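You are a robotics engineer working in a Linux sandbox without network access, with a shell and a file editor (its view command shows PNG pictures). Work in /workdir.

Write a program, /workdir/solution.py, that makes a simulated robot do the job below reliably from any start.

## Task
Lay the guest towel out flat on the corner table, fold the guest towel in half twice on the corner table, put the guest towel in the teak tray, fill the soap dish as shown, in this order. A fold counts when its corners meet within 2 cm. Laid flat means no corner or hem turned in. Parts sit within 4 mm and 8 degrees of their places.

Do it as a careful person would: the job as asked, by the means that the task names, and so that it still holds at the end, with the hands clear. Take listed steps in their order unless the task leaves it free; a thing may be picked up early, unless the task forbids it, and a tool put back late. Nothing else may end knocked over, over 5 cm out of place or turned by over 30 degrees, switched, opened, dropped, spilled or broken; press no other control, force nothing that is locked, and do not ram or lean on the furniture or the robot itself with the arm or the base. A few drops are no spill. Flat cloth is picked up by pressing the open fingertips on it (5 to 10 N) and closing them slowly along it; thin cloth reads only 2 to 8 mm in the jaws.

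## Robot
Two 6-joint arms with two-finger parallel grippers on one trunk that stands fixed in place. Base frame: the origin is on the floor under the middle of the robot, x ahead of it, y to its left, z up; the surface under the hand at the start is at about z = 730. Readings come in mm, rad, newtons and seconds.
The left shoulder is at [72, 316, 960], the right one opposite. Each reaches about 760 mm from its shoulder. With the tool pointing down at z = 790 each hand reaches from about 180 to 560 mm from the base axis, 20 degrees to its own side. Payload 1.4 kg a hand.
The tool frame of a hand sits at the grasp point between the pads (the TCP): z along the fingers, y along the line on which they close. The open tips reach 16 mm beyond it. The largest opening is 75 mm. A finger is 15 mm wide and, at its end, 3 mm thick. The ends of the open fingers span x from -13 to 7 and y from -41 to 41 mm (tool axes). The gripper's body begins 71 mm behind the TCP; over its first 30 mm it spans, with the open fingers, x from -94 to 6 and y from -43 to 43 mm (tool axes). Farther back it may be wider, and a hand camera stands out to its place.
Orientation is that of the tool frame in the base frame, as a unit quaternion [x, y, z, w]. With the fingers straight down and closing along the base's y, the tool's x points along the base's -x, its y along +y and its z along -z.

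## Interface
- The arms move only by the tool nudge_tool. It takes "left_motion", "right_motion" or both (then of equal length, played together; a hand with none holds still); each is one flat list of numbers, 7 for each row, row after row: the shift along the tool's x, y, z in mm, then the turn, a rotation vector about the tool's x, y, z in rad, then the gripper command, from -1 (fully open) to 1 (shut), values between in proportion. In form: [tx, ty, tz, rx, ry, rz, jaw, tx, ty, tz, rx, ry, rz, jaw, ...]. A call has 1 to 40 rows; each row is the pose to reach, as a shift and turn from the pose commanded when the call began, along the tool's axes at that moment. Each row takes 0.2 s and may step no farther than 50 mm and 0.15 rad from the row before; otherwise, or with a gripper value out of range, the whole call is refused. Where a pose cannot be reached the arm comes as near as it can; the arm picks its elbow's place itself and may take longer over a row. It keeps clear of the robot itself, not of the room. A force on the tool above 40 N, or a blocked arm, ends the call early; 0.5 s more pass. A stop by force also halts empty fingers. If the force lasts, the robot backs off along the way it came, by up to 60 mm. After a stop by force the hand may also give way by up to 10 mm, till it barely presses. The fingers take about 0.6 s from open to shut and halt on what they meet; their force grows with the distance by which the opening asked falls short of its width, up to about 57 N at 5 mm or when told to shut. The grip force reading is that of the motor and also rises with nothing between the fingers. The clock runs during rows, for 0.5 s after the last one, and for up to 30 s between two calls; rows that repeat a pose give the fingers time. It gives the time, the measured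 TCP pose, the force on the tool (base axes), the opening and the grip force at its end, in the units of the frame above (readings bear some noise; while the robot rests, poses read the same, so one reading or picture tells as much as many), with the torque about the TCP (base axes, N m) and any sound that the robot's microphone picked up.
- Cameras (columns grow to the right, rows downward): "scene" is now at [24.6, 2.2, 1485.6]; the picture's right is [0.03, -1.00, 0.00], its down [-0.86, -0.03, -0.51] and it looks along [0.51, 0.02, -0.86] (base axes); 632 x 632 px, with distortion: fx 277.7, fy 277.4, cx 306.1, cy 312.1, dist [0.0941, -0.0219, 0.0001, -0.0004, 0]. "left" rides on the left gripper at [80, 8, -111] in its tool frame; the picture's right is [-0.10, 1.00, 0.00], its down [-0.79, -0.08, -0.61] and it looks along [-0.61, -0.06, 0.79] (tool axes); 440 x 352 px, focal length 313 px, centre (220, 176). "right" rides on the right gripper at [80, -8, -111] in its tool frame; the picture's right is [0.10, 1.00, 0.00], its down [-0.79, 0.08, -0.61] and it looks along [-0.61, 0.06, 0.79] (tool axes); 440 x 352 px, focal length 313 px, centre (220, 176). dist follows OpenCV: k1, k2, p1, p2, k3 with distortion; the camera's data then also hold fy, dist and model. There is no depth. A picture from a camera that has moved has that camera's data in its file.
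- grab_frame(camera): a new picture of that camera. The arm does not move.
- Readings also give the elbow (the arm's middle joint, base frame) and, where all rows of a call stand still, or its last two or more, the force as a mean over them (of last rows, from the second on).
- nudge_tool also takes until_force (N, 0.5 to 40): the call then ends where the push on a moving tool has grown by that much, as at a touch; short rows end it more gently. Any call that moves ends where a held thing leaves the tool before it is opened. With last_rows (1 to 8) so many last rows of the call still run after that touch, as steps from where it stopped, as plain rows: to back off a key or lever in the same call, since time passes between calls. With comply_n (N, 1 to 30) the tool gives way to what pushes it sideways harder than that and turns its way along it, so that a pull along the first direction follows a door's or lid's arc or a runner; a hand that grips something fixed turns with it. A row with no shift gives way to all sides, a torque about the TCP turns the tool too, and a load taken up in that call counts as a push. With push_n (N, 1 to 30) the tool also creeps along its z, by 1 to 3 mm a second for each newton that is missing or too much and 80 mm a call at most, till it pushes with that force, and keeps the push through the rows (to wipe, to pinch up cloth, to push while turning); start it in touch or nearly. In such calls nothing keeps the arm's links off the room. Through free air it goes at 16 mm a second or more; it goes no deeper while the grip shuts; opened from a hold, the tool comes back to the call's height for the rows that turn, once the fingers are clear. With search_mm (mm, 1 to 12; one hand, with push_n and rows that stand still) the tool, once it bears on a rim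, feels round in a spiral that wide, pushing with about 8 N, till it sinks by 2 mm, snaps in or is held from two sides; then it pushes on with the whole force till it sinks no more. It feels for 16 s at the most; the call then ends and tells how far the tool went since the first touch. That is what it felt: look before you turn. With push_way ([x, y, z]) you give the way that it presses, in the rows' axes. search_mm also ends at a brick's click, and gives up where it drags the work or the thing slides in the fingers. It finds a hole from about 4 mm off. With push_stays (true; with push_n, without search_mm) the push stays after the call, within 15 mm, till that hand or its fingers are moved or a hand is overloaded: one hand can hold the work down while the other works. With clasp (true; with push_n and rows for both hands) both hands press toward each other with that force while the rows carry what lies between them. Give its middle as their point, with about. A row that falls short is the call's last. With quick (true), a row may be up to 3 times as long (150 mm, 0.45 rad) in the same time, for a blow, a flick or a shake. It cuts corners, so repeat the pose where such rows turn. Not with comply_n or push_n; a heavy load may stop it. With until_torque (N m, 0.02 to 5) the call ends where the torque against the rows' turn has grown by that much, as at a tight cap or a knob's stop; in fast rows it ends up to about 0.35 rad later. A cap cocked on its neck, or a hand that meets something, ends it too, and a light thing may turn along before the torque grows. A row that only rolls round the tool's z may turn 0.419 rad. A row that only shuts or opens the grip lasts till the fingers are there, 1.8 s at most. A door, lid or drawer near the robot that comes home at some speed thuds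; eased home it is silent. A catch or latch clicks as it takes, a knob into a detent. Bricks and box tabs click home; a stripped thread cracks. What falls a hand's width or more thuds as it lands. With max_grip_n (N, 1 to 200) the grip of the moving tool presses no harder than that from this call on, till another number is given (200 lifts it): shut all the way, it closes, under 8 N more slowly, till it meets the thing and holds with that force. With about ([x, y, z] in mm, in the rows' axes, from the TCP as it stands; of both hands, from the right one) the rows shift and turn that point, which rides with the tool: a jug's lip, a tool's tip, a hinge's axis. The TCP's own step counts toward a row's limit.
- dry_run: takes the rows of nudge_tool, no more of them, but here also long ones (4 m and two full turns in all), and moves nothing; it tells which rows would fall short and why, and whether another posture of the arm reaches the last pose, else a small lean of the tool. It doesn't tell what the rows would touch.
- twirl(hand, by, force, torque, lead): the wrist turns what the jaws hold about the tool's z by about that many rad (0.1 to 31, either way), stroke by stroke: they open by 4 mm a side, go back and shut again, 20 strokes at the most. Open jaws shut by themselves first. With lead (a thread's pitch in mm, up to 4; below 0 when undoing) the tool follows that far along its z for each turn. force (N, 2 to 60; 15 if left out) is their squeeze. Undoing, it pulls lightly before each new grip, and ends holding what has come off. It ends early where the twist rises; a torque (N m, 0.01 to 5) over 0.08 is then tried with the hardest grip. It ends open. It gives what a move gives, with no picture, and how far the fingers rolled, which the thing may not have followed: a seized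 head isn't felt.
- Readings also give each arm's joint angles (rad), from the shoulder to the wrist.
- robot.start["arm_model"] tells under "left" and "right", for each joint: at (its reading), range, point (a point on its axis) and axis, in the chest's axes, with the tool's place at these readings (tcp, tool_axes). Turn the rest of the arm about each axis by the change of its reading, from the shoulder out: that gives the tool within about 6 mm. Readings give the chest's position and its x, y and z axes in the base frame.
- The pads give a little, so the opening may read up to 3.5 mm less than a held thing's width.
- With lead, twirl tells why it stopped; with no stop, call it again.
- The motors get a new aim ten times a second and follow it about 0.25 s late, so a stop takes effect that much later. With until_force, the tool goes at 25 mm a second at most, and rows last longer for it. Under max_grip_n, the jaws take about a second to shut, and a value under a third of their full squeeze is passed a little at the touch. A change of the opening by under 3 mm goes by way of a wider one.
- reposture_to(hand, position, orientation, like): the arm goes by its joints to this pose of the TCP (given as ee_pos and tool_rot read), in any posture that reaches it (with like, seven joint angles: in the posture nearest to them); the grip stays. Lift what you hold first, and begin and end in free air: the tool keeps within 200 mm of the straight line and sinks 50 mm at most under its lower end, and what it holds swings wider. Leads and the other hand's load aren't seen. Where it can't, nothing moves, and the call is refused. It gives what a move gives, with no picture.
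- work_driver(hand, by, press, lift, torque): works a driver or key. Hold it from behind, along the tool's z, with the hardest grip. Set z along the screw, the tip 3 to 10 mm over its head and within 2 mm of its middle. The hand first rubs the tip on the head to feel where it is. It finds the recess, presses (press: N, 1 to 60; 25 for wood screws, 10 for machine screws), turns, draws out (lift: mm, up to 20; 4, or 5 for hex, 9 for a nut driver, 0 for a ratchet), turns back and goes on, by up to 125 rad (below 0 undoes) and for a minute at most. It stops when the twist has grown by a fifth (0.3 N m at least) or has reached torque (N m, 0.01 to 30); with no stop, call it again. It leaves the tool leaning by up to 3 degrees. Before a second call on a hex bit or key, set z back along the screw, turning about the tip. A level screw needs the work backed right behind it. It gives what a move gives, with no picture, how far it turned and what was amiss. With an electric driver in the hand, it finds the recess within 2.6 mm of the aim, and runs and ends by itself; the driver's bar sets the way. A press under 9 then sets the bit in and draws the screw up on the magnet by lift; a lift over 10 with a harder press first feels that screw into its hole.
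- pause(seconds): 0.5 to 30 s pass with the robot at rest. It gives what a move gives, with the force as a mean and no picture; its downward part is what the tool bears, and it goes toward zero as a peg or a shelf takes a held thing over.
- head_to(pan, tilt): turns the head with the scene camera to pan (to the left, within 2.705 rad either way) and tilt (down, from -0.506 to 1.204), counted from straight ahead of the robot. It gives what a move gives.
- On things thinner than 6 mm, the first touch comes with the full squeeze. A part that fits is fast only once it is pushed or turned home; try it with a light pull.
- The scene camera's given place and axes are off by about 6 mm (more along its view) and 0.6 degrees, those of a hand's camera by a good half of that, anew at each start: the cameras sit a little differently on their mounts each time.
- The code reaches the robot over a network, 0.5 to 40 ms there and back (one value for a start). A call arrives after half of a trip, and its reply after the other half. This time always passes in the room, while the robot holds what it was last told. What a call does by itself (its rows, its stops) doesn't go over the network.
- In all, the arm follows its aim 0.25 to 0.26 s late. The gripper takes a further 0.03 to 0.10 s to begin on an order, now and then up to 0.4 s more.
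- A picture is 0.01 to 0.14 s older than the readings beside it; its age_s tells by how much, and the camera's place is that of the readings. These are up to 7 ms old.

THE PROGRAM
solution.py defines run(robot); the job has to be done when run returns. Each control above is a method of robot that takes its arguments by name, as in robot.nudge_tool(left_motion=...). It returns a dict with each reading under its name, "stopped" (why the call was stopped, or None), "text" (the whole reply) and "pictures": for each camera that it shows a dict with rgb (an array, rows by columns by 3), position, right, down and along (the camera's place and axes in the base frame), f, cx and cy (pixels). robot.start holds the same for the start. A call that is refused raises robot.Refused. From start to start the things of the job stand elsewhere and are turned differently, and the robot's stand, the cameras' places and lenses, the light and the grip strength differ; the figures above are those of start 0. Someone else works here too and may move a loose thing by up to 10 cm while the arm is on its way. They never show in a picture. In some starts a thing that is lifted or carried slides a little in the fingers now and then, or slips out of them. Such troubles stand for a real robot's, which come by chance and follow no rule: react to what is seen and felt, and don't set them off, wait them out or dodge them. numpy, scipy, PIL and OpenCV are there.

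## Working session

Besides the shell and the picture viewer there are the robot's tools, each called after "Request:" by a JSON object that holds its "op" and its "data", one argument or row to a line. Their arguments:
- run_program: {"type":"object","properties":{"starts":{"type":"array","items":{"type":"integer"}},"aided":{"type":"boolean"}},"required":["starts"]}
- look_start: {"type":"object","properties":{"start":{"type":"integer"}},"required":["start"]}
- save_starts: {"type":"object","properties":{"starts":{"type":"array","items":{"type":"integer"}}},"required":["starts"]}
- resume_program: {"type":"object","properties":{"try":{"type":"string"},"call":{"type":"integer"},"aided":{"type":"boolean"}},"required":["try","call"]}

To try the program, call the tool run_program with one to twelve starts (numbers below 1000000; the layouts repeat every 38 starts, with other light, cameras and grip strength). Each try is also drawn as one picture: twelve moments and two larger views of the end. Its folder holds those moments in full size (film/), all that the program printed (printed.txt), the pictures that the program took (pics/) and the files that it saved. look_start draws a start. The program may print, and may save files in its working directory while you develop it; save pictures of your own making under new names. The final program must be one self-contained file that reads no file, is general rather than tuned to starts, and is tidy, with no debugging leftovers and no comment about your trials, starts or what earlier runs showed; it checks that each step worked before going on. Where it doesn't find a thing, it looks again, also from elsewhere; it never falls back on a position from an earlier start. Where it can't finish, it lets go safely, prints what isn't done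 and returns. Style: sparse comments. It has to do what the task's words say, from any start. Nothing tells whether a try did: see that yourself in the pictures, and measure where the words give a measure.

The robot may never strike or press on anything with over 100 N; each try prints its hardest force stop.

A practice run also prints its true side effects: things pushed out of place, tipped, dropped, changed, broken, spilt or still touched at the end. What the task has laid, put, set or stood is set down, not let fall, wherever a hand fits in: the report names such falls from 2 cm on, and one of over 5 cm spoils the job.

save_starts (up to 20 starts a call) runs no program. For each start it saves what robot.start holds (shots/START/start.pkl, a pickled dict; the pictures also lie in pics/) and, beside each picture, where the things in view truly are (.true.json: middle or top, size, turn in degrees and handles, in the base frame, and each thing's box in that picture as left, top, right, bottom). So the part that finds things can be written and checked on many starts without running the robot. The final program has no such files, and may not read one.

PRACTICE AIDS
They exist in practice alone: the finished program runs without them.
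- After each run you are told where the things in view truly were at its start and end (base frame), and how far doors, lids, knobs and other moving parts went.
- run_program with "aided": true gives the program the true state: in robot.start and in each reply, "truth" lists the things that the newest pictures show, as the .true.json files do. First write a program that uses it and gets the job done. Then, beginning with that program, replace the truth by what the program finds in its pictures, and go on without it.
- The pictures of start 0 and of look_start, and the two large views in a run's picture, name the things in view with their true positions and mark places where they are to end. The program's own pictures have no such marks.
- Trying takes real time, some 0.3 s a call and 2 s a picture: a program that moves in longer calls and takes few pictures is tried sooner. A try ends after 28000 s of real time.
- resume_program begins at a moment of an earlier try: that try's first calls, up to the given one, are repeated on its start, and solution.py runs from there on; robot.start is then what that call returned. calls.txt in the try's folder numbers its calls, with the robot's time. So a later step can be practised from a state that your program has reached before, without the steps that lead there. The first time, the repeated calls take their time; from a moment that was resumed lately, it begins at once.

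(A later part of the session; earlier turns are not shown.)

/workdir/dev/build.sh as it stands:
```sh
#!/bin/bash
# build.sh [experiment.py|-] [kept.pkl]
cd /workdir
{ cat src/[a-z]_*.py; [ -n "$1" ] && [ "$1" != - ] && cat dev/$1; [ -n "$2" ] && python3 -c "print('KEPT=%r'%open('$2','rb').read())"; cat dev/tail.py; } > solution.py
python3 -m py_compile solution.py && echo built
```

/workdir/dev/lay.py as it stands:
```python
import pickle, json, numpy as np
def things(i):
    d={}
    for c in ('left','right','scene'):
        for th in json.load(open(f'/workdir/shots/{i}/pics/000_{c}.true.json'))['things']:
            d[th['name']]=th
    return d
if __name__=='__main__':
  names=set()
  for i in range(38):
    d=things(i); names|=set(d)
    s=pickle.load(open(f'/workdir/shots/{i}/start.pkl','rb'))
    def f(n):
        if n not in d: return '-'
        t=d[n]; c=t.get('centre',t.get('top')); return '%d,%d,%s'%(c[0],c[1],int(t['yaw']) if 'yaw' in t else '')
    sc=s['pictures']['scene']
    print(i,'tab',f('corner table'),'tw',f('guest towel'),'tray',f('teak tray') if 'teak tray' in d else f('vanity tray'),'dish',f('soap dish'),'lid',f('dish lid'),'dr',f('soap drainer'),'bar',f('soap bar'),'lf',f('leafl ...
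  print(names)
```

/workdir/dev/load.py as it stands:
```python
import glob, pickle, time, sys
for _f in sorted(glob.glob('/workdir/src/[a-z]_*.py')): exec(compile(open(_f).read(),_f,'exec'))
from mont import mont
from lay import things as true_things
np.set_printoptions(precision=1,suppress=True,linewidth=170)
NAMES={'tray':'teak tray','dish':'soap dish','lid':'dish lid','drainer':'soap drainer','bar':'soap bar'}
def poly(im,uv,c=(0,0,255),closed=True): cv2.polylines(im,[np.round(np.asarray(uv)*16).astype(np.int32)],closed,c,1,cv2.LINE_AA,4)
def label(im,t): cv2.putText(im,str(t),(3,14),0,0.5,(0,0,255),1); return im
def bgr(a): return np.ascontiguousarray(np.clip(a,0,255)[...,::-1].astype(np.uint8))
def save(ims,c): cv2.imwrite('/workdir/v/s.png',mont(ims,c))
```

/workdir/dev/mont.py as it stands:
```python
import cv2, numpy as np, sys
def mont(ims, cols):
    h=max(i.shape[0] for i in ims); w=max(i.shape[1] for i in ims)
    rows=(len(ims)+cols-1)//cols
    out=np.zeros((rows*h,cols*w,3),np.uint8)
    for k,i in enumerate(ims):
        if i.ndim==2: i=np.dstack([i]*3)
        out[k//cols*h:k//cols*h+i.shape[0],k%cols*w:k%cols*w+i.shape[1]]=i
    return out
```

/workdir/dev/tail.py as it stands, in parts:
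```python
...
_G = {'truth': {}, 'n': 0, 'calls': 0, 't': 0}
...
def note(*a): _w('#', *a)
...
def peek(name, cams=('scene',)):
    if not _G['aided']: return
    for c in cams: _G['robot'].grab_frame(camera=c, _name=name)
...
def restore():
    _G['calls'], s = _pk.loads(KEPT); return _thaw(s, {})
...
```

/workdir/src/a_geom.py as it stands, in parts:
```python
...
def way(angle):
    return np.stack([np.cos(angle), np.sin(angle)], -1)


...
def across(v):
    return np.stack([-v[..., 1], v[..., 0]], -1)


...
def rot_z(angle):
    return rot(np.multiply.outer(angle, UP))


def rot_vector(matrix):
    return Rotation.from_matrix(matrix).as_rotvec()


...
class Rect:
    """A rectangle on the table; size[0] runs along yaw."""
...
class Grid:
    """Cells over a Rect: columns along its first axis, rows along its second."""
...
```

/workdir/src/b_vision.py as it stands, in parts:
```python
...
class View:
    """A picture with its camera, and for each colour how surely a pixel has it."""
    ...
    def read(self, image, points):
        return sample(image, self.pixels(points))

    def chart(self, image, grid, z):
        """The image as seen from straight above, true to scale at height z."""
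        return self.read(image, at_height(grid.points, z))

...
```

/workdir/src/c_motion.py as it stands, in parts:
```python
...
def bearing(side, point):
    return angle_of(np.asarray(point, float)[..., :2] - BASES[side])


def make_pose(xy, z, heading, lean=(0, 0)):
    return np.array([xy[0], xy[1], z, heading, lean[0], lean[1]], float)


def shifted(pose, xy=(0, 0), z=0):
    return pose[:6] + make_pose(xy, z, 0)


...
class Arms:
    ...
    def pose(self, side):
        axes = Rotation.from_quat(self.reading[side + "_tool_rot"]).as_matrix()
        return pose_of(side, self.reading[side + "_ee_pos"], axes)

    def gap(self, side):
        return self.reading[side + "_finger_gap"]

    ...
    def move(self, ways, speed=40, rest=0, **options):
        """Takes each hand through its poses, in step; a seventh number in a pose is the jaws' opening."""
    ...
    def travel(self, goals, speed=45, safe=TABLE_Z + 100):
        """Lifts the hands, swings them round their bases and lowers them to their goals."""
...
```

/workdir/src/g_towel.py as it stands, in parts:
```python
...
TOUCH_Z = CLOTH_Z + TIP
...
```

Request:
{"op": "run_program", "data": {
  "starts": [2,9,17,24,35,25],
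  "aided": true
}}

```text
start 2: the program ran to its end; ended at 122 s after 56 calls; force stops 0; side effects: none; picture: runs/012_start2/film.png
truly, at the start (base frame, mm): guest towel middle [342.0, -125.0, 753.0], its own corners [[376.0, -24.0, 733.0], [297.0, -169.0, 733.0], [317.0, -290.0, 733.0], [432.0, -25.0, 733.0]], 24% lying open; corner table top [495.0, -170.0, 730.0], turned -90.0 degrees; vanity tray top [424.0, -401.0, 736.0], turned -89.0 degrees; soap drainer middle [317.0, 299.0, 741.0], turned 66.0 degrees; soap bar middle [333.0, 147.0, 740.0], turned -42.0 degrees; dish lid middle [533.0, 249.0, 756.0], turned 95.0 degrees; soap dish middle [432.0, 220.0, 738.0], turned -90.0 degrees; teak tray middle [424.0, -401.0, 744.0], turned -89.0 degrees
truly, at the end (base frame, mm): guest towel middle [388.0, -211.0, 733.0], its own corners [[279.0, 49.0, 733.0], [238.0, -446.0, 741.0], [519.0, -467.0, 736.0], [557.0, 9.0, 733.0]], 95% lying open; corner table top [495.0, -170.0, 730.0], turned -90.0 degrees; vanity tray top [419.0, -606.0, 736.0], turned -91.0 degrees; soap drainer middle [317.0, 299.0, 741.0], turned 66.0 degrees; soap bar middle [333.0, 147.0, 740.0], turned -42.0 degrees; dish lid middle [533.0, 249.0, 756.0], turned 95.0 degrees
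calls 56 sim 121.8 real 531

start 9: the program ran to its end; ended at 145 s after 64 calls; force stops 0; side effects: none; picture: runs/012_start9/film.png
truly, at the start (base frame, mm): guest towel middle [451.0, 95.0, 754.0], its own corners [[446.0, 203.0, 733.0], [427.0, 37.0, 733.0], [494.0, -72.0, 733.0], [496.0, 221.0, 733.0]], 23% lying open; vanity tray top [574.0, -323.0, 736.0], turned -90.0 degrees; soap drainer middle [368.0, 417.0, 741.0], turned -3.0 degrees; soap bar middle [323.0, 280.0, 740.0], turned 47.0 degrees; dish lid middle [570.0, 356.0, 756.0], turned -96.0 degrees; soap dish middle [482.0, 370.0, 738.0], turned -90.0 degrees
truly, at the end (base frame, mm): guest towel middle [433.0, -36.0, 734.0], its own corners [[327.0, 224.0, 733.0], [287.0, -268.0, 744.0], [569.0, -283.0, 738.0], [567.0, 175.0, 733.0]], 92% lying open; corner table top [545.0, -20.0, 730.0], turned -90.0 degrees; vanity tray top [579.0, -427.0, 736.0], turned -88.0 degrees; soap drainer middle [368.0, 417.0, 741.0], turned -3.0 degrees; soap bar middle [323.0, 280.0, 740.0], turned 47.0 degrees; dish lid middle [570.0, 356.0, 756.0], turned -96.0 degrees
calls 64 sim 145.3 real 581

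start 17: the program ran to its end; ended at 119 s after 57 calls; force stops 0; side effects: none; picture: runs/012_start17/film.png
truly, at the start (base frame, mm): guest towel middle [376.0, 196.0, 753.0], its own corners [[378.0, 302.0, 733.0], [349.0, 139.0, 733.0], [409.0, 27.0, 733.0], [420.0, 320.0, 733.0]], 23% lying open; corner table top [495.0, 80.0, 730.0], turned -90.0 degrees; vanity tray top [439.0, -254.0, 736.0], turned -74.0 degrees; soap drainer middle [289.0, 532.0, 741.0], turned 136.0 degrees; soap bar middle [341.0, 408.0, 740.0], turned -4.0 degrees; dish lid middle [541.0, 511.0, 756.0], turned -94.0 degrees; soap dish middle [432.0, 470.0, 738.0], turned -90.0 degrees; teak tray middle [439.0, -254.0, 744.0], turned -74.0 degrees
truly, at the end (base frame, mm): guest towel middle [399.0, 36.0, 734.0], its own corners [[293.0, 296.0, 733.0], [248.0, -197.0, 740.0], [535.0, -215.0, 740.0], [481.0, 259.0, 733.0]], 92% lying open; corner table top [495.0, 80.0, 730.0], turned -90.0 degrees; vanity tray top [439.0, -362.0, 736.0], turned -91.0 degrees; soap drainer middle [289.0, 532.0, 741.0], turned 136.0 degrees; soap bar middle [341.0, 408.0, 740.0], turned -4.0 degrees; dish lid middle [541.0, 511.0, 756.0], turned -94.0 degrees
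calls 57 sim 118.5 real 603

start 24: the program ran to its end; ended at 102 s after 42 calls; force stops 0; side effects: guest towel is still touched; picture: runs/012_start24/film.png
truly, at the start (base frame, mm): guest towel middle [460.0, 30.0, 753.0], its own corners [[512.0, 121.0, 733.0], [406.0, -8.0, 733.0], [410.0, -126.0, 733.0], [560.0, 113.0, 733.0]], 24% lying open; corner table top [595.0, -20.0, 730.0], turned -90.0 degrees; vanity tray top [522.0, -286.0, 736.0], turned -98.0 degrees; soap drainer middle [427.0, 374.0, 741.0], turned -83.0 degrees; soap bar middle [325.0, 306.0, 740.0], turned 85.0 degrees; dish lid middle [624.0, 316.0, 756.0], turned -79.0 degrees; teak tray middle [522.0, -286.0, 744.0], turned -98.0 degrees; soap dish middle [532.0, 370.0, 738.0], turned -90.0 degrees
truly, at the end (base frame, mm): guest towel middle [413.0, -58.0, 739.0], its own corners [[530.0, 194.0, 733.0], [545.0, -292.0, 733.0], [377.0, -308.0, 778.0], [393.0, 150.0, 738.0]], 69% lying open; corner table top [595.0, -20.0, 730.0], turned -90.0 degrees; vanity tray top [528.0, -444.0, 736.0], turned -85.0 degrees; soap drainer middle [427.0, 374.0, 741.0], turned -83.0 degrees; soap bar middle [325.0, 306.0, 740.0], turned 85.0 degrees; dish lid middle [624.0, 316.0, 756.0], turned -79.0 degrees; soap dish middle [532.0, 370.0, 738.0], turned -90.0 degrees; teak tray middle [528.0, -444.0, 744.0], turned -85.0 degrees; leaflet middle [793.0, 312.0, 863.0], turned -91.0 degrees
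lf.pinch({second: peak}, {second: self.corner_stance(second, peak)[0]})
    ~~~~~~~~~~^^^^^^^^^^^^^^^^^^^^^^^^^^^^^^^^^^^^^^^^^^^^^^^^^^^^^^^^^^^^^^^
  File "solution.py", line 752, in pinch
    self.check_hold(corners)
    ~~~~~~~~~~~~~~~^^^^^^^^^
  File "solution.py", line 756, in check_hold
    raise Trouble("the towel is not in the fingers")
<run_path>.Trouble: the towel is not in the fingers

calls 42 sim 101.9 real 473

start 35: the program ran to its end; ended at 95 s after 43 calls; force stops 0; side effects: guest towel is still touched; picture: runs/012_start35/film.png
truly, at the start (base frame, mm): guest towel middle [443.0, -201.0, 753.0], its own corners [[443.0, -94.0, 733.0], [415.0, -258.0, 733.0], [472.0, -370.0, 733.0], [494.0, -77.0, 733.0]], 23% lying open; vanity tray top [476.0, -547.0, 736.0], turned -95.0 degrees; soap drainer middle [346.0, 197.0, 741.0], turned -78.0 degrees; soap bar middle [299.0, 83.0, 740.0], turned 99.0 degrees; dish lid middle [580.0, 170.0, 756.0], turned -90.0 degrees; soap dish middle [482.0, 170.0, 738.0], turned -90.0 degrees
truly, at the end (base frame, mm): guest towel middle [327.0, -238.0, 738.0], its own corners [[271.0, 52.0, 733.0], [472.0, -362.0, 733.0], [288.0, -533.0, 777.0], [499.0, -116.0, 734.0]], 58% lying open; corner table top [545.0, -220.0, 730.0], turned -90.0 degrees; vanity tray top [487.0, -649.0, 736.0], turned -87.0 degrees; soap bar middle [299.0, 83.0, 740.0], turned 99.0 degrees; dish lid middle [580.0, 170.0, 756.0], turned -90.0 degrees; teak tray middle [487.0, -649.0, 744.0], turned -87.0 degrees; soap dish middle [482.0, 170.0, 738.0], turned -90.0 degrees; leaflet middle [729.0, 121.0, 863.0], turned -89.0 degrees
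lf.pinch({second: peak}, {second: self.corner_stance(second, peak)[0]})
    ~~~~~~~~~~^^^^^^^^^^^^^^^^^^^^^^^^^^^^^^^^^^^^^^^^^^^^^^^^^^^^^^^^^^^^^^^
  File "solution.py", line 752, in pinch
    self.check_hold(corners)
    ~~~~~~~~~~~~~~~^^^^^^^^^
  File "solution.py", line 756, in check_hold
    raise Trouble("the towel is not in the fingers")
<run_path>.Trouble: the towel is not in the fingers

calls 43 sim 95.4 real 410

start 25: the program ran to its end; ended at 126 s after 57 calls; force stops 0; side effects: guest towel is still touched; picture: runs/012_start25/film.png
truly, at the start (base frame, mm): guest towel middle [436.0, 102.0, 753.0], its own corners [[485.0, 196.0, 733.0], [386.0, 62.0, 733.0], [380.0, -64.0, 733.0], [536.0, 188.0, 733.0]], 23% lying open; corner table top [495.0, 30.0, 730.0], turned -90.0 degrees; soap drainer middle [321.0, 520.0, 741.0], turned 65.0 degrees; soap bar middle [294.0, 379.0, 740.0], turned 132.0 degrees; dish lid middle [526.0, 464.0, 756.0], turned -100.0 degrees; soap dish middle [432.0, 420.0, 738.0], turned -90.0 degrees
truly, at the end (base frame, mm): guest towel middle [403.0, -264.0, 983.0], its own corners [[441.0, -182.0, 733.0], [422.0, -286.0, 985.0], [388.0, -290.0, 1184.0], [355.0, -289.0, 808.0]], 13% lying open; corner table top [495.0, 30.0, 730.0], turned -90.0 degrees; soap drainer middle [321.0, 520.0, 741.0], turned 65.0 degrees; soap bar middle [294.0, 379.0, 740.0], turned 132.0 degrees; dish lid middle [526.0, 464.0, 756.0], turned -100.0 degrees
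calls 57 sim 126.1 real 647
```

```bash
cd /workdir/dev && cat >> load.py <<'E'
def pic(path):
    p,t,l=pickle.load(open(path,'rb')); p['rgb']=cv2.imdecode(p['rgb'],-1); return p,{x['name']:x for x in t or []},l
def pics(run,pat): return sorted(glob.glob('/workdir/runs/%s/p*%s*.pkl'%(run if '_' in run else run+'_*',pat)))
def topim(p,c=None,size=(760,520),step=2,z=733):
    v=View(p)
    if c is None:
        g=Grid(Rect((480,-100),0,(700,1400)),5); m=v.chart(v.colours['teal'],g,z)>.5; c=g.points[m].mean(0) if m.any() else (450,0)
    g=Grid(Rect(c,-np.pi/2,size),step); return bgr(v.chart(np.float32(p['rgb']),g,z))[::-1].copy()
E
cat > sh.py <<'E'
# sh.py cols run:pattern[:mode] ...   mode: t(top) T(top fine) r(raw) h(raw half) c(scene crop)
exec(open('/workdir/dev/load.py').read())
ims=[]
for a in sys.argv[2:]:
    run,pat,mode=(a.split(':')+['t'])[:3]
    for f in sorted(set(f for q in pat.split(',') for f in pics(run,q))):
        p=pic(f)[0]; m=mode if 'dist' in p or mode in 'rh' else 'r'
        im={'t':lambda:topim(p),'T':lambda:topim(p,size=(600,400),step=1.4),'s':lambda:topim(p,size=(760,520),step=3),'r':lambda:bgr(p['rgb']),'h':lambda:cv2.resize(bgr(p['rgb']),None,fx=.6,fy=.6,interpolation=cv2.INTER_AREA),'c':lambda:bgr(p['rgb'][130:430,120:500])}[m]()
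        ims.append(label(im,f.split('start')[1][:-4]))
save(ims,int(sys.argv[1]))
E
cd ..; cut -c1-190 runs/012_start2/log.txt; for s in 9 17 24 35 25; do echo "== $s"; grep -E '^#|!!' runs/012_start$s/log.txt | cut -c1-250; done; python3 dev/sh.py 3 012:edge,laid:c 012:flat
```

```text
1 t4  l n17 [ 332.2  484.8 1209.8] [34 71 48] F [0 0 2] g 75.0 r n17 [ 390.2 -300.5 1207.1] [ 0 86  0] F [2 2 1] g 75.0
2 t5 reposture_to l n0 [ 331.7  485.9 1210.3] [34 71 48] F [ 0  0 -1] g 75.0
3 t6 reposture_to r n0 [ 390.1 -300.  1208.5] [ 0 86  0] F [-1  0 -1] g 75.0
4 pic p001_s [[376,-24,733],[297,-169,733],[317,-290,733],[432,-25,733]] 0.24 818.0
5 t10  r n8 [ 338.2 -473.8 1211.9] [-32  73 -46] F [0 0 2] g 75.0
6 pic p002_s [[376,-24,733],[297,-169,733],[317,-290,733],[432,-25,733]] 0.24 818.0
# site [ 382.5 -215.2] [-120.  -40.] {'tray': -149, 'lid': 158, 'dish': 128, 'drainer': 203, 'bar': 69}
# tray off [  8.  199.8] -2.29
7 t16  r n17 [ 419.6 -300.4  795.3] [0 0 0] F [-1 -1  0] g 55.2
8 t17  r n4 [ 419.3 -300.9  761.3] [0 0 0] F [0 0 0] g 55.2
9 t19  r n4 [ 417.6 -298.8  759. ] [0 0 0] F [-2 -1  0] g 5.8
10 t23  r n19 [ 416.1 -497.9  760. ] [-2  0  1] F [-3  2  2] g 5.8
11 t25  r n2 [ 416.9 -496.9  760.1] [-2  0  1] F [0 0 0] g 39.8
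12 t30  r n18 [ 338.5 -474.6 1211.4] [-32  73 -46] F [1 1 2] g 39.8
13 pic p003_s [[376,-24,733],[297,-169,733],[313,-294,733],[432,-25,733]] 0.24 818.0
# tray off [  2.6 -11.2] -1.15
14 pic p004_s [[376,-24,733],[297,-169,733],[313,-294,733],[432,-25,733]] 0.24 818.0
15 t36  r n21 [ 320.4 -261.4  776.4] [-108    0    0] F [1 0 2] g 45.8
16 pic p005_r
# pinch right [ 306.6 -299.4] seen [6.  8.2] fit 0.49 [-108.3  103.6 -108.3   -0.    -0. ]
17 t38  r n5 [ 326.3 -254.   747.5] [-108    0    2] F [-5 -4 21] g 45.8
18 t45  r n7 [ 323.8 -247.7  747.3] [-108    0    3] F [-3 -3 15] g 6.9
19 t46  r n4 [ 320.3 -255.   802. ] [-108    0    0] F [-2 -1 -3] g 6.2
20 t52  r n28 [ 346.7 -113.  1321.3] [32 71 46] F [-1  0 -1] g 3.9
21 pic p006_s_hang [[321,-99,770],[302,-51,1100],[352,-116,1367],[296,-88,889]] 0.08 1367.0
22 t58  r n26 [ 331.6 -482.9  930.7] [-91   1   0] F [-1  1  0] g 3.9
23 pic p007_s [[313,-76,733],[354,-433,734],[319,-526,923],[416,-268,733]] 0.35 924.0
24 t64  l n21 [317.4 -80.1 775.7] [56  0  0] F [0 0 0] g 46.2
25 pic p008_l
# pinch left [336.8 -46.3] seen [-2.5  1.5] fit 0.72 [54.  97.8 55.8  0.   0. ]
26 t66  l n5 [312.8 -79.6 753.9] [56  0 -1] F [-1  1  9] g 46.2
27 t69  l n7 [314.  -82.7 754.4] [56  1 -2] F [ 1 -1  8] g 5.5
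28 t71  l n4 [308.1 -74.7 802.7] [56  0 -1] F [ 1 -1 -1] g 5.3
29 t74  l n12 [ 419.1   12.2 1036.3] [ 64   8 -11] F [-8  5 -4] g 5.3 r n12 [ 399.8 -443.  1039.6] [-92   8  -3] F [-5  2 -3] g 3.9
# stretch 460 455.62
30 t74  l n1 [ 423.    24.5 1036.4] [66  9 -9] F [-4  3 -4] g 5.3 r n1 [ 400.3 -457.1 1038.3] [-92   8  -3] F [-7  4 -6] g 3.9
# stretch 490 482.14
31 t75  l n1 [ 422.5   39.3 1036.6] [67  8 -9] F [ 5 -4  2] g 5.3 r n1 [ 399.5 -469.1 1039.2] [-91   8  -4] F [-1  2 -1] g 3.9
# stretch 520 508.93
32 t76  l n1 [ 424.    48.5 1037.7] [68  9 -7] F [ 1 -2  1] g 5.3 r n1 [ 398.  -479.8 1039.9] [-91   8  -4] F [-5  5 -5] g 3.9
# stretch 550 528.94
33 pic p009_s_diag [[423,41,1019],[388,-350,806],[385,-522,1036],[420,-76,842]] 0.15 1036.0
34 t80  l n14 [267.6  40.1 792.3] [53  1 -1] F [1 0 1] g 5.3 r n14 [ 244.7 -460.1  791.6] [-92   0   1] F [0 0 2] g 3.9
35 t80  l n2 [257.   10.1 764. ] [48  0  0] F [-3  3  2] g 5.3
36 t82  l n4 [256.3  11.3 763.2] [47  0  0] F [ 0  0 -1] g 45.5
37 t83  l n4 [256.6  11.2 841.9] [47  0  0] F [-1  1 -2] g 45.5
38 t87  l n17 [ 330.8  489.1 1210.4] [34 71 48] F [0 0 1] g 45.5
39 pic p010_s [[241,20,752],[378,-365,733],[233,-503,784],[381,-63,733]] 0.54 784.0
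40 t92  l n20 [379.8 -69.6 775.2] [27  0  0] F [ 1 -1  2] g 45.5
41 pic p011_l
# pinch left [405.9 -57.4] seen [ 0.2 -2. ] fit 0.73 [ 32.2 114.2  26.5   0.    0. ]
42 t94  l n5 [380.2 -82.9 754.3] [26  0 -1] F [-2  2  7] g 45.3
43 t102  l n7 [382.7 -90.1 754.9] [27  1 -3] F [ 1 -1  5] g 7.1
44 t103  l n4 [375.4 -82.5 804.1] [27 -1  0] F [-3  3 -1] g 3.9
45 t106  l n12 [ 299.5  -10.9 1065.5] [ 36   8 -11] F [ 0 -1 -2] g 3.9 r n12 [ 282.9 -411.  1067.6] [-49  11  -5] F [ 0  1 -3] g 3.9
# stretch 400 400.45
46 t107  l n1 [ 301.6   -0.9 1068.6] [ 36   8 -12] F [ 2 -4  1] g 3.9 r n1 [ 282.8 -420.9 1069.4] [-48  11  -4] F [ 0  3 -2] g 3.9
# stretch 430 420.42
47 t107  l n1 [ 302.3    4.2 1072.8] [ 36   6 -14] F [ 3 -7  3] g 3.9 r n1 [ 280.6 -426.3 1069.7] [-48   8  -4] F [-1  4 -2] g 3.9
# stretch 460 431.06
@ keep edge call 47
48 t109  l n6 [ 233.5   -9.6 1059. ] [36  3 -9] F [0 0 0] g 3.9 r n6 [ 216.3 -404.8 1058.7] [-48   9  -7] F [1 0 0] g 3.9
49 pic p012_s_edge [[268,39,802],[183,-427,798],[233,-446,1061],[260,22,1021]] 0.21 1061.0
50 t113  l n17 [482.5 -19.2 794.6] [37  5 -4] F [-3  2  0] g 3.9 r n17 [ 466.  -420.1  790. ] [-48   0   1] F [-8  3  2] g 3.9
51 t115  l n4 [509.5 -16.3 759.9] [37  8 -4] F [-10   5   3] g 3.9 r n4 [ 497.2 -427.   753.5] [-48   0   1] F [-4  1  1] g 3.9
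52 pic p013_s_laid [[280,49,733],[239,-447,740],[517,-465,747],[536,11,735]] 0.91 750.0
53 t116  l n4 [513.5 -15.  758.8] [37  9 -6] F [ 4 -3  1] g 45.5 r n4 [ 497.1 -428.1  753.6] [-48   0   1] F [-3  0  0] g 46.2
54 t118  l n4 [513.  -13.7 832.5] [37  9 -8] F [-8  6 -1] g 45.5 r n4 [ 494.4 -427.5  829.8] [-48   0   1] F [-1  0 -2] g 46.2
55 t122  l n19 [ 332.5  486.8 1210.3] [34 71 48] F [ 0  0 -1] g 45.5 r n19 [ 339.3 -477.7 1209. ] [-33  72 -46] F [2 0 0] g 46.2
56 pic p014_s_flat [[279,49,733],[238,-446,741],[519,-467,736],[557,9,733]] 0.95 742.0
@ keep flat call 56
== 9
# site [431.1 -44.3] [-120.  -40.] {'tray': -97, 'lid': 109, 'dish': 125, 'drainer': 195, 'bar': 49}
# tray off [ -0.3 125. ] 1.29
# tray off [ 2.9 26.5] -2.15
# tray off [ 2.9 21.5] -2.15
# pinch right [504.1 -62. ] seen [ -7.2 -13.8] fit 0.43 [-84.7  98.2 -81.1   0.   -0. ]
# pinch left [355.3 130.5] seen [-14.5 -10. ] fit 0.73 [92.  76.9 77.   0.   0. ]
# stretch 460 458.7
# stretch 490 487.1
# stretch 520 515.41
# stretch 550 538.71
# stretch 580 557.8
# pinch left [466.9 122.9] seen [-14.  -11.2] fit 0.88 [ 28.6 111.2  27.5   0.    0. ]
# stretch 400 398.71
# stretch 430 426.01
# stretch 460 439.22
== 17
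# site [385.2  27.4] [-120.  -40.] {'tray': -89, 'lid': 190, 'dish': 149, 'drainer': 211, 'bar': 114}
# tray off [ -0.5 105. ] -16.28
# tray off [ 0.5 -6. ] 1.43
# pinch right [409.9  25.9] seen [-0.2  2. ] fit 0.47 [-78.2  91.3 -68.9   0.   -0. ]
# pinch left [330.7 218.1] seen [-10.5   1.5] fit 0.82 [91.5 78.9 92.2 -0.   0. ]
# stretch 460 457.52
# stretch 490 486.02
# stretch 520 511.52
# stretch 550 533.31
# stretch 580 548.81
# pinch left [397.6 190.7] seen [-6.2 -1.5] fit 0.78 [ 30.7 120.4  34.7   0.    0. ]
# stretch 400 401.04
# stretch 430 428.63
# stretch 460 443.72
# stretch 490 453.01
== 24
# site [479.8 -58.4] [-120.  -40.] {'tray': -135, 'lid': 64, 'dish': 125, 'drainer': 132, 'bar': 78}
# tray off [  0.8 155. ] 8.57
# tray off [ 6. -8.] -4.3
# pinch right [ 416.5 -131.6] seen [-12.8  16.8] fit 0.73 [-105.8   87.9   72.1    0.     0. ]
# pinch left [438.7 -38.5] seen [-6.   9.5] fit 0.49 [134.5  94.3 -47.    9.4 -10. ]
# stretch 460 447.12
# stretch 490 458.62
# pinch left [535.5 197.3] seen [-12.2   3. ] fit 0.86 [47.8 91.2 48.9  0.   0. ]
42 t102  l n4 [494.4 168.4 764.6] [49 -1  0] F [-2  0  1] g 0.0 !! stopped in row 4 (left hand): the held thing left the tool; the commanded pose is now the measured one ['stopped in row 4 (left hand): the held thing left the tool; the commanded pose
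== 35
# site [ 414.2 -258.5] [-120.  -40.] {'tray': -89, 'lid': 121, 'dish': 122, 'drainer': 148, 'bar': 52}
# tray off [ -1.3 115. ] 4.65
# tray off [11.8  9.1] -3.94
# pinch right [ 464.3 -363.8] seen [ 4.5 -9. ] fit 0.34 [-93.7  98.5 -86.9   0.   -0. ]
# pinch left [328.8 -78.7] seen [ 8.  -7.5] fit 0.38 [117.1  80.9 -57.9   2.4  -3.9]
# stretch 460 454.13
# stretch 490 480.01
# stretch 520 500.51
# pinch left [476.1 -98.8] seen [30.5 -3.2] fit 0.79 [12.6 95.8 16.2 30.8  8.9]
== 25
# site [396.7  -2.5] [-120.  -25.] {'tray': -84, 'lid': 161, 'dish': 123, 'drainer': 220, 'bar': 94}
# tray off [ 1. 80.] 21.58
# tray off [ 1.4 -5. ] -1.29
# pinch right [390.1 -65.3] seen [-13.   1.] fit 0.94 [-116.5   86.6   63.5    0.     0. ]
# pinch left [361.6 139.8] seen [-10.2  -3.2] fit 0.85 [96.  91.  80.3  0.   0. ]
# stretch 460 458.87
# stretch 490 487.76
# stretch 520 516.26
# stretch 550 542.86
# stretch 580 566.05
# pinch left [436.2 166.9] seen [-11.8   0. ] fit 0.87 [ 32.6 117.4  34.7   0.    0. ]
# stretch 400 401.42
# stretch 430 429.13
# stretch 460 455.73
# stretch 490 474.22
```

View /workdir/v/s.png

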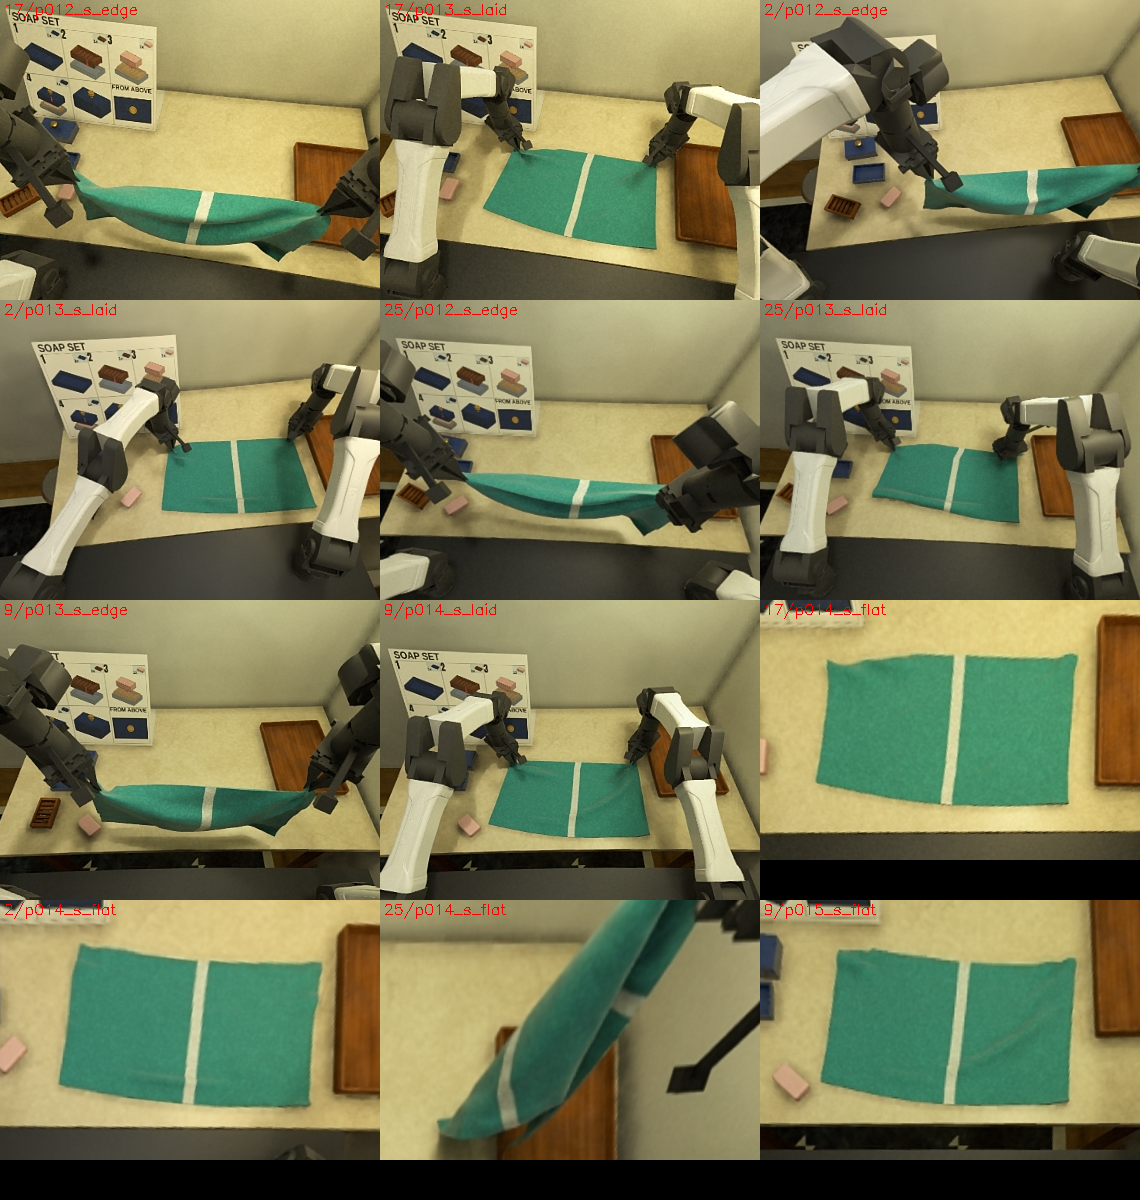

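```bash
cd /workdir; tail -n 14 runs/012_start25/log.txt | cut -c1-170; grep -A3 pinch runs/012_start25/log.txt | cut -c1-100;  grep -A3 pinch runs/012_start24/log.txt | cut -c1-100; tail -3 runs/012_start35/log.txt;  grep -A3 pinch runs/012_start35/log.txt | cut -c1-100 | tail -n 22 | head -14; python3 dev/sh.py 6 012:_r,_l.:h 012:_l:h; python3 - <<'E'
import sys; sys.path.insert(0,'/workdir/dev')
exec(open('/workdir/dev/load.py').read())
ims=[]
for s in (2,9,17,24,25,35):
    for f in sorted(glob.glob(f'/workdir/runs/012_start{s}/p???_[lr].pkl')): ims.append(label(cv2.resize(bgr(pic(f)[0]['rgb']),None,fx=.5,fy=.5),f[-14:-4]))
save(ims,6)
E
```

```text
# stretch 460 455.73
48 t106  l n1 [ 308.1  236.7 1070.4] [46 11 -4] F [ 3 -5  3] g 2.2 r n1 [ 304.5 -237.5 1068.7] [117  11   5] F [-3  2 -3] g 4.1
# stretch 490 474.22
@ keep edge call 48
49 t107  l n5 [ 238.4  224.2 1059.8] [46 11 -6] F [0 0 1] g 2.2 r n5 [ 233.6 -225.7 1059.7] [125  14   6] F [ 1 -1  0] g 4.1
50 pic p012_s_edge [[305,251,843],[200,-207,815],[256,-253,1045],[256,220,987]] 0.22 1059.0
51 t111  l n17 [490.9 220.1 791.8] [46  1 -1] F [-4  0  2] g 2.0 r n17 [ 484.6 -229.2  791.1] [113   0   0] F [-4 -1  1] g 4.1
52 t113  l n4 [522.3 223.8 756.7] [46  0 -1] F [-5 -1  2] g 2.0 r n4 [ 517.3 -231.7  753.1] [112   0   0] F [-8 -1  2] g 3.9
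53 pic p013_s_laid [[332,271,733],[264,-222,741],[527,-264,741],[502,213,733]] 0.85 755.0
54 t120  l n4 [522.5 227.4 755.9] [46  0  0] F [0 0 0] g 46.1 r n4 [ 515.5 -235.5  752.9] [111   0   1] F [ 1  1 -1] g 45.9
55 t121  l n4 [520.6 227.3 830.5] [46  0  0] F [-9  1 -2] g 46.1 r n4 [ 515.  -235.2  830.2] [111  -1   0] F [ 5  1 -1] g 45.9
56 t126  l n23 [ 332.6  484.8 1209. ] [34 71 48] F [0 0 1] g 46.1 r n23 [ 389.5 -300.2 1203. ] [ 0 84  0] F [-1  0  0] g 45.9
57 pic p014_s_flat [[441,-182,733],[421,-286,985],[388,-290,1184],[354,-290,808]] 0.13 1231.0
@ keep flat call 57
# pinch right [390.1 -65.3] seen [-13.   1.] fit 0.94 [-116.5   86.6   63.5    0.     0. ]
16 t33  r n5 [395.1 -29.2 750.6] [64  1  0] F [ 0 -2  8] g 45.6
17 t41  r n7 [394.2 -28.2 750.5] [64  0  0] F [-1  0  7] g 6.6
18 t42  r n4 [392.2 -32.  801.2] [64  0  0] F [ 4  3 -2] g 4.2
--
# pinch left [361.6 139.8] seen [-10.2  -3.2] fit 0.85 [96.  91.  80.3  0.   0. ]
25 t59  l n5 [363.6  92.3 747.9] [80  1 -1] F [-3  3 10] g 45.9
26 t67  l n7 [368.1  88.7 748.5] [80  2 -2] F [1 1 7] g 6.5
27 t68  l n4 [356.   96.2 802.7] [80  0  0] F [ 2 -1 -1] g 5.8
--
# pinch left [436.2 166.9] seen [-11.8   0. ] fit 0.87 [ 32.6 117.4  34.7   0.    0. ]
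42 t92  l n6 [398.9 148.7 748.4] [35  0  0] F [-3  2  9] g 45.4
43 t99  l n7 [402.7 143.  749. ] [35  1 -2] F [0 0 7] g 6.6
44 t101  l n4 [393.6 148.2 802.6] [35 -1  0] F [ 5 -2 -3] g 2.4
# pinch right [ 416.5 -131.6] seen [-12.8  16.8] fit 0.73 [-105.8   87.9   72.1    0.     0. ]
17 t34  r n6 [414.8 -76.4 752. ] [72  1  0] F [2 0 8] g 45.7
18 t37  r n7 [413.4 -77.8 753.3] [72  0  0] F [-6 -4  8] g 6.5
19 t39  r n4 [408.3 -81.  805.3] [72 -1 -1] F [0 0 0] g 5.8
--
# pinch left [438.7 -38.5] seen [-6.   9.5] fit 0.49 [134.5  94.3 -47.    9.4 -10. ]
26 t56  l n6 [456.7 -51.4 748.8] [-47  10 -11] F [-4  3  5] g 46.1
27 t63  l n7 [457.9 -54.2 748.8] [-47  10 -11] F [-1  2  4] g 7.7
28 t64  l n4 [452.8 -47.7 802.1] [-47   9 -10] F [-8  6  0] g 7.5
--
# pinch left [535.5 197.3] seen [-12.2   3. ] fit 0.86 [47.8 91.2 48.9  0.   0. ]
40 t93  l n5 [500.3 167.9 749.5] [49  1  0] F [-3  1  7] g 46.2
41 t101  l n7 [500.  167.2 748.5] [49  1  0] F [1 0 5] g 0.0
42 t102  l n4 [494.4 168.4 764.6] [49 -1  0] F [-2  0  1] g 0.0 !! stopped in row 4 (left hand): the
--
    self.pinch({second: peak}, {second: self.corner_stance(second, peak)[0]})
    ~~~~~~~~~~^^^^^^^^^^^^^^^^^^^^^^^^^^^^^^^^^^^^^^^^^^^^^^^^^^^^^^^^^^^^^^^
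  File "solution.py", line 752, in pinch
    self.check_hold(corners)
    ~~~~~~~~~~~~~~~^^^^^^^^^
  File "solution.py", line 756, in check_hold
    raise Trouble("the towel is not in the fingers")
<run_path>.Trouble: the towel is not in the fingers

# pinch right [ 464.3 -363.8] seen [ 4.5 -9. ] fit 0.34 [-93.7  98.5 -86.9   0.   -0. ]
17 t35  r n5 [ 473.9 -332.1  748.5] [-87   0   0] F [-3  0  7] g 45.8
18 t38  r n7 [ 473.9 -330.8  748.7] [-87   0   1] F [-2  0  6] g 4.5
19 t39  r n4 [ 471.8 -331.2  802.3] [-87   0   1] F [ 0  0 -1] g 4.5
--
# pinch left [328.8 -78.7] seen [ 8.  -7.5] fit 0.38 [117.1  80.9 -57.9   2.4  -3.9]
26 t58  l n5 [ 355.9 -124.1  757.4] [-58   5  -8] F [ 0  0 11] g 46.2
27 t60  l n7 [ 355.7 -130.2  759.2] [-58   6  -8] F [-1  2  7] g 5.9
28 t62  l n4 [ 352.9 -123.4  801.9] [-58   6 -10] F [ 0 -1 -2] g 5.9
--
# pinch left [476.1 -98.8] seen [30.5 -3.2] fit 0.79 [12.6 95.8 16.2 30.8  8.9]
41 t86  l n6 [ 463.3 -118.2  754.6] [16 32  5] F [-3  4  5] g 45.8
42 t94  l n7 [ 466.7 -119.7  753.9] [17 33  5] F [ 1 -1  3] g 0.0
43 t95  l n4 [ 457.3 -111.3  801.4] [16 31  4] F [-6  7  0] g 0.0
```

View /workdir/v/s.png

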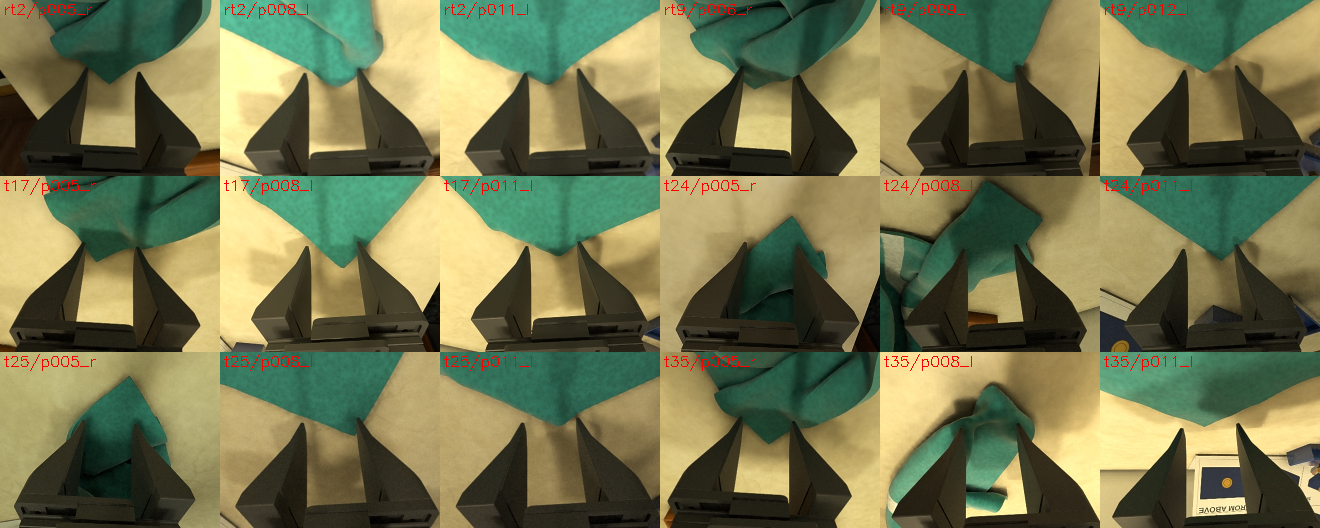

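```bash
cd /workdir/dev; python3 - <<'E'
exec(open('/workdir/dev/load.py').read())
res=pickle.load(open('dishfits.pkl','rb'))
for s in (0,3,6,18,22,31,33):
  for k,(p,last,R,t,e,m,d) in enumerate(res[s]):
    if k in (1,2,3,4): continue
    Q=rot_z(np.radians(d['yaw']))@R.T; A=Rotation.from_quat(last['left_tool_rot']).as_matrix(); tcp=np.array(last['left_ee_pos']); tt=Q@(tcp-t)+np.r_[d['centre'][:2],730]
    print(s,np.degrees(last['left_joint angles']).round().astype(int),'m %.2f'%m,'base',np.degrees(rot_vector(Q)),'tool',np.degrees(A.T@rot_vector(Q)),'tcp',tt-tcp)
E
```

```text
0 [-22  47   0  70  63  90 -22] m 0.09 base [-0.2 -0.3  1.8] tool [ 0.2 -0.3 -1.8] tcp [ 4.6 -2.5 -3.3]
0 [-23  40   0  69  71  90 -23] m 0.10 base [-0.3 -0.4  1.7] tool [ 0.3 -0.4 -1.7] tcp [ 4.5 -2.  -3.4]
0 [-22  46   0  71  62  90 -67] m 0.08 base [-0.3 -0.6  2. ] tool [-0.2 -0.6 -2. ] tcp [ 1.1 -3.5 -2.7]
0 [ -21   46    0   72   62   90 -111] m 0.10 base [-0.3 -0.6  2. ] tool [-0.6 -0.3 -1.9] tcp [-1.8 -4.  -2.5]
0 [ -19   47    0   78   55   90 -109] m 0.10 base [-0.2 -0.6  2. ] tool [-0.6 -0.2 -2. ] tcp [-1.9 -2.9 -2.5]
3 [-24  37   0  87  56  90 -24] m 0.09 base [ 2.4 -3.   0.9] tool [-2.4 -3.  -0.9] tcp [-5.1  3.1 -0.5]
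3 [-26  29   0  86  65  90 -26] m 0.10 base [ 2.2 -2.9  0.7] tool [-2.2 -2.9 -0.7] tcp [-5.4  4.6 -1.3]
3 [-24  36   0  89  55  90 -70] m 0.07 base [ 2.2 -3.1  0.9] tool [-3.7 -0.6 -0.9] tcp [-5.2  5.   1.8]
3 [ -24   36    0   91   54   90 -114] m 0.09 base [ 2.6 -2.6  0.8] tool [-2.6  2.6 -0.8] tcp [-2.8  4.2  4.5]
3 [ -21   37    0   96   48   90 -111] m 0.09 base [ 2.3 -3.1  0.8] tool [-3.1  2.3 -0.8] tcp [-3.6  4.7  4.4]
6 [-14  57   0  52  71  90 -14] m 0.10 base [-1.3  2.3  2.3] tool [ 1.3  2.3 -2.4] tcp [-6.  -0.4  4.6]
6 [-15  50   0  53  78  90 -15] m 0.10 base [-1.8  2.2  2.1] tool [ 1.8  2.2 -2.1] tcp [-5.   1.1  5.1]
6 [-14  56   0  54  70  90 -60] m 0.09 base [-1.7  2.1  2.5] tool [ 2.7  0.3 -2.5] tcp [-3.6  5.3  3.8]
6 [ -14   55    0   56   69   90 -104] m 0.10 base [-1.6  2.3  2.2] tool [ 2.3 -1.6 -2.2] tcp [2.5 2.3 2. ]
6 [ -12   56    0   62   63   90 -102] m 0.10 base [-1.5  2.3  2.5] tool [ 2.3 -1.5 -2.5] tcp [1.1 4.5 2. ]
6 [ -17   57    0   51   71   90 -107] m 0.16 base [1.9 2.5 2. ] tool [ 2.5  1.9 -2. ] tcp [ 6.3  1.1 15.8]
18 [35 34  0 93 53 90 36] m 0.09 base [-0.2 -1.   2.7] tool [ 0.3 -0.9 -2.7] tcp [-5.3  1.   5.5]
18 [37 26  0 92 63 90 37] m 0.10 base [-0.2 -0.8  2.8] tool [ 0.2 -0.7 -2.8] tcp [-4.8  0.7  6.2]
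18 [ 36  33   0  93  53  90 -10] m 0.09 base [-0.6 -1.   2.5] tool [-0.3 -1.1 -2.5] tcp [-5.   3.8  5.9]
18 [ 36  34   0  93  53  90 -54] m 0.10 base [-0.6 -0.7  2.7] tool [-0.7 -0.6 -2.7] tcp [-0.9  5.5  6.2]
18 [ 38  38   0  93  49  90 -52] m 0.09 base [-0.7 -0.6  2.7] tool [-0.6 -0.7 -2.7] tcp [-0.2  6.9  6. ]
18 [ 32  30   0  99  51  90 -57] m 0.09 base [-0.7 -0.8  2.5] tool [-0.8 -0.7 -2.5] tcp [-1.2  4.7  6.1]
22 [-14  56   0  54  70  90 -14] m 0.08 base [-2.4  1.3  1.7] tool [ 2.4  1.3 -1.7] tcp [-0.4 -4.8  5.2]
22 [-14  50   0  52  78  90 -14] m 0.09 base [-2.3  1.4  1.6] tool [ 2.3  1.4 -1.6] tcp [-1.  -5.7  5.5]
22 [-14  56   0  53  70  90 -60] m 0.09 base [-2.7  1.9  1.7] tool [ 3.2 -0.6 -1.7] tcp [-2.8 -2.5  4.6]
22 [ -14   55    0   56   69   90 -104] m 0.10 base [-2.4  2.3  1.6] tool [ 2.3 -2.4 -1.6] tcp [-1.8 -1.5  3. ]
22 [ -12   55    0   62   63   90 -102] m 0.10 base [-2.3  2.5  1.7] tool [ 2.5 -2.3 -1.7] tcp [-1.9 -0.4  3.4]
22 [ -17   57    0   52   71   90 -107] m 0.22 base [ 1.6 -1.   2.1] tool [-1.   1.6 -2.1] tcp [ -7.3 -14.2   6. ]
31 [37 50  0 65 65 90 37] m 0.09 base [ 2.2  0.7 -1. ] tool [-2.2  0.7  1. ] tcp [ 5.2  7.8 -0. ]
31 [38 44  0 63 73 90 38] m 0.08 base [ 2.4  0.6 -0.6] tool [-2.4  0.6  0.6] tcp [ 5.8  7.9 -0. ]
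31 [37 50  0 65 65 90 -9] m 0.02 base [ 2.4  0.9 -0.8] tool [-1.   2.3  0.8] tcp [4.6 5.5 1.7]
31 [ 37  50   0  65  65  90 -52] m 0.10 base [ 2.4  1.7 -0.8] tool [1.6 2.4 0.8] tcp [5.6 5.4 0.7]
31 [ 39  55   0  63  63  90 -50] m 0.10 base [ 2.8  1.6 -0.7] tool [1.6 2.8 0.7] tcp [6.1 6.7 1.6]
31 [ 34  46   0  73  62  90 -55] m 0.11 base [ 2.1  0.8 -0.5] tool [0.8 2.1 0.5] tcp [ 2.4  4.2 -0.3]
33 [ 4 40  0 81 57 90  4] m 0.09 base [1.3 2.2 1.3] tool [-1.4  2.2 -1.3] tcp [6.7 0.9 3.3]
33 [ 4 32  0 82 66 90  4] m 0.09 base [1.5 3.  1.4] tool [-1.5  3.  -1.4] tcp [3.4 2.4 1. ]
33 [  4  39   0  83  57  90 -41] m 0.08 base [1.3 3.4 1.5] tool [ 1.6  3.3 -1.5] tcp [2.4 0.7 1.6]
33 [  5  39   0  85  56  90 -85] m 0.07 base [1.5 4.1 1.6] tool [ 4.1  1.5 -1.6] tcp [ 1.4 -1.4 -0.5]
33 [  7  42   0  87  51  90 -83] m 0.10 base [1.6 3.8 1.4] tool [ 3.8  1.6 -1.4] tcp [1.2 0.7 0.4]
33 [  1  39   0  86  56  90 -89] m 0.09 base [1.3 3.8 1.2] tool [ 3.8  1.3 -1.2] tcp [ 0.8 -2.9 -0.3]
```

```bash
cd /workdir/dev; cat > x2.py <<'E'
def experiment(robot):
    S=restore(); w=S['w']; a=w.arms; b=w.bench
    T=[{},dict(roll=5),dict(roll=-5),dict(roll=9),dict(roll=-9),dict(op=30),dict(op=22),dict(dep=8),dict(dep=30),dict(lean=.55),dict(n=2),dict(mg=10)]
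    for k,t in enumerate(T):
        op=t.get('op',46); P={}
        for s,y in (('left',-70),('right',-370)):
            xy=np.array([330+60*(k%3),y]); h=bearing(s,xy)+(0.8*(k//3%2) if 'lean' not in t else 0)
            if 'lean' in t: xy[0]=470
            P[s]=make_pose(xy,TOUCH_Z,h,way(h)*t.get('lean',0)+across(way(h))*np.radians(t.get('roll',0)))
        a.travel({s:np.append(shifted(P[s],z=25),op) for s in P},safe=790)
        a.move({s:shifted(P[s],z=-t.get('dep',17)) for s in P},speed=15,rest=1)
        z=[a.pose(s)[2] for s in P]; F=[a.reading[s+'_ft_force'][2] for s in P]
        n=t.get('n',6)
        a.move({s:[np.append(shifted(a.aim[s],z=1.5*(i%2)),op*(1-(i+1)/n)) for i in range(n)] for s in P},speed=48,rest=1,max_grip_n=t.get('mg',200))
        g=[a.gap(s) for s in P]
        a.move({s:shifted(P[s],z=30) for s in P},speed=20)
        note(t,'z',np.array(z),'F',F,'shut',g,'lift',[a.gap(s) for s in P],[a.reading[s+'_finger_force'] for s in P],_G['t'])
        peek('t%d'%k,('left',))
        a.move({s:[shifted(P[s],z=0),np.append(shifted(P[s],z=-8),op+10)] for s in P},speed=15)
E
./build.sh x2.py runs/012_start2/keep_flat.pkl
```

```text
built
```

Request:
{"op": "resume_program", "data": {
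  "try": "012_start2",
  "call": 56,
  "aided": true
}}

```text
start 2: the program ran to its end; ended at 238 s after 72 calls; force stops 0; side effects: guest towel is still touched; picture: runs/013_start2/film.png
truly, at the start (base frame, mm): guest towel middle [342.0, -125.0, 753.0], its own corners [[376.0, -24.0, 733.0], [297.0, -169.0, 733.0], [317.0, -290.0, 733.0], [432.0, -25.0, 733.0]], 24% lying open; corner table top [495.0, -170.0, 730.0], turned -90.0 degrees; vanity tray top [424.0, -401.0, 736.0], turned -89.0 degrees; soap drainer middle [317.0, 299.0, 741.0], turned 66.0 degrees; soap bar middle [333.0, 147.0, 740.0], turned -42.0 degrees; dish lid middle [533.0, 249.0, 756.0], turned 95.0 degrees; soap dish middle [432.0, 220.0, 738.0], turned -90.0 degrees; teak tray middle [424.0, -401.0, 744.0], turned -89.0 degrees
truly, at the end (base frame, mm): guest towel middle [415.0, -221.0, 733.0], its own corners [[281.0, 27.0, 733.0], [268.0, -466.0, 742.0], [546.0, -465.0, 735.0], [566.0, 20.0, 733.0]], 96% lying open; corner table top [495.0, -170.0, 730.0], turned -90.0 degrees; soap drainer middle [317.0, 299.0, 741.0], turned 66.0 degrees; soap bar middle [333.0, 147.0, 740.0], turned -42.0 degrees; dish lid middle [533.0, 249.0, 756.0], turned 95.0 degrees; teak tray middle [419.0, -606.0, 744.0], turned -91.0 degrees; leaflet middle [692.0, 160.0, 863.0], turned -90.0 degrees
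calls 128 sim 237.8 real 419
```

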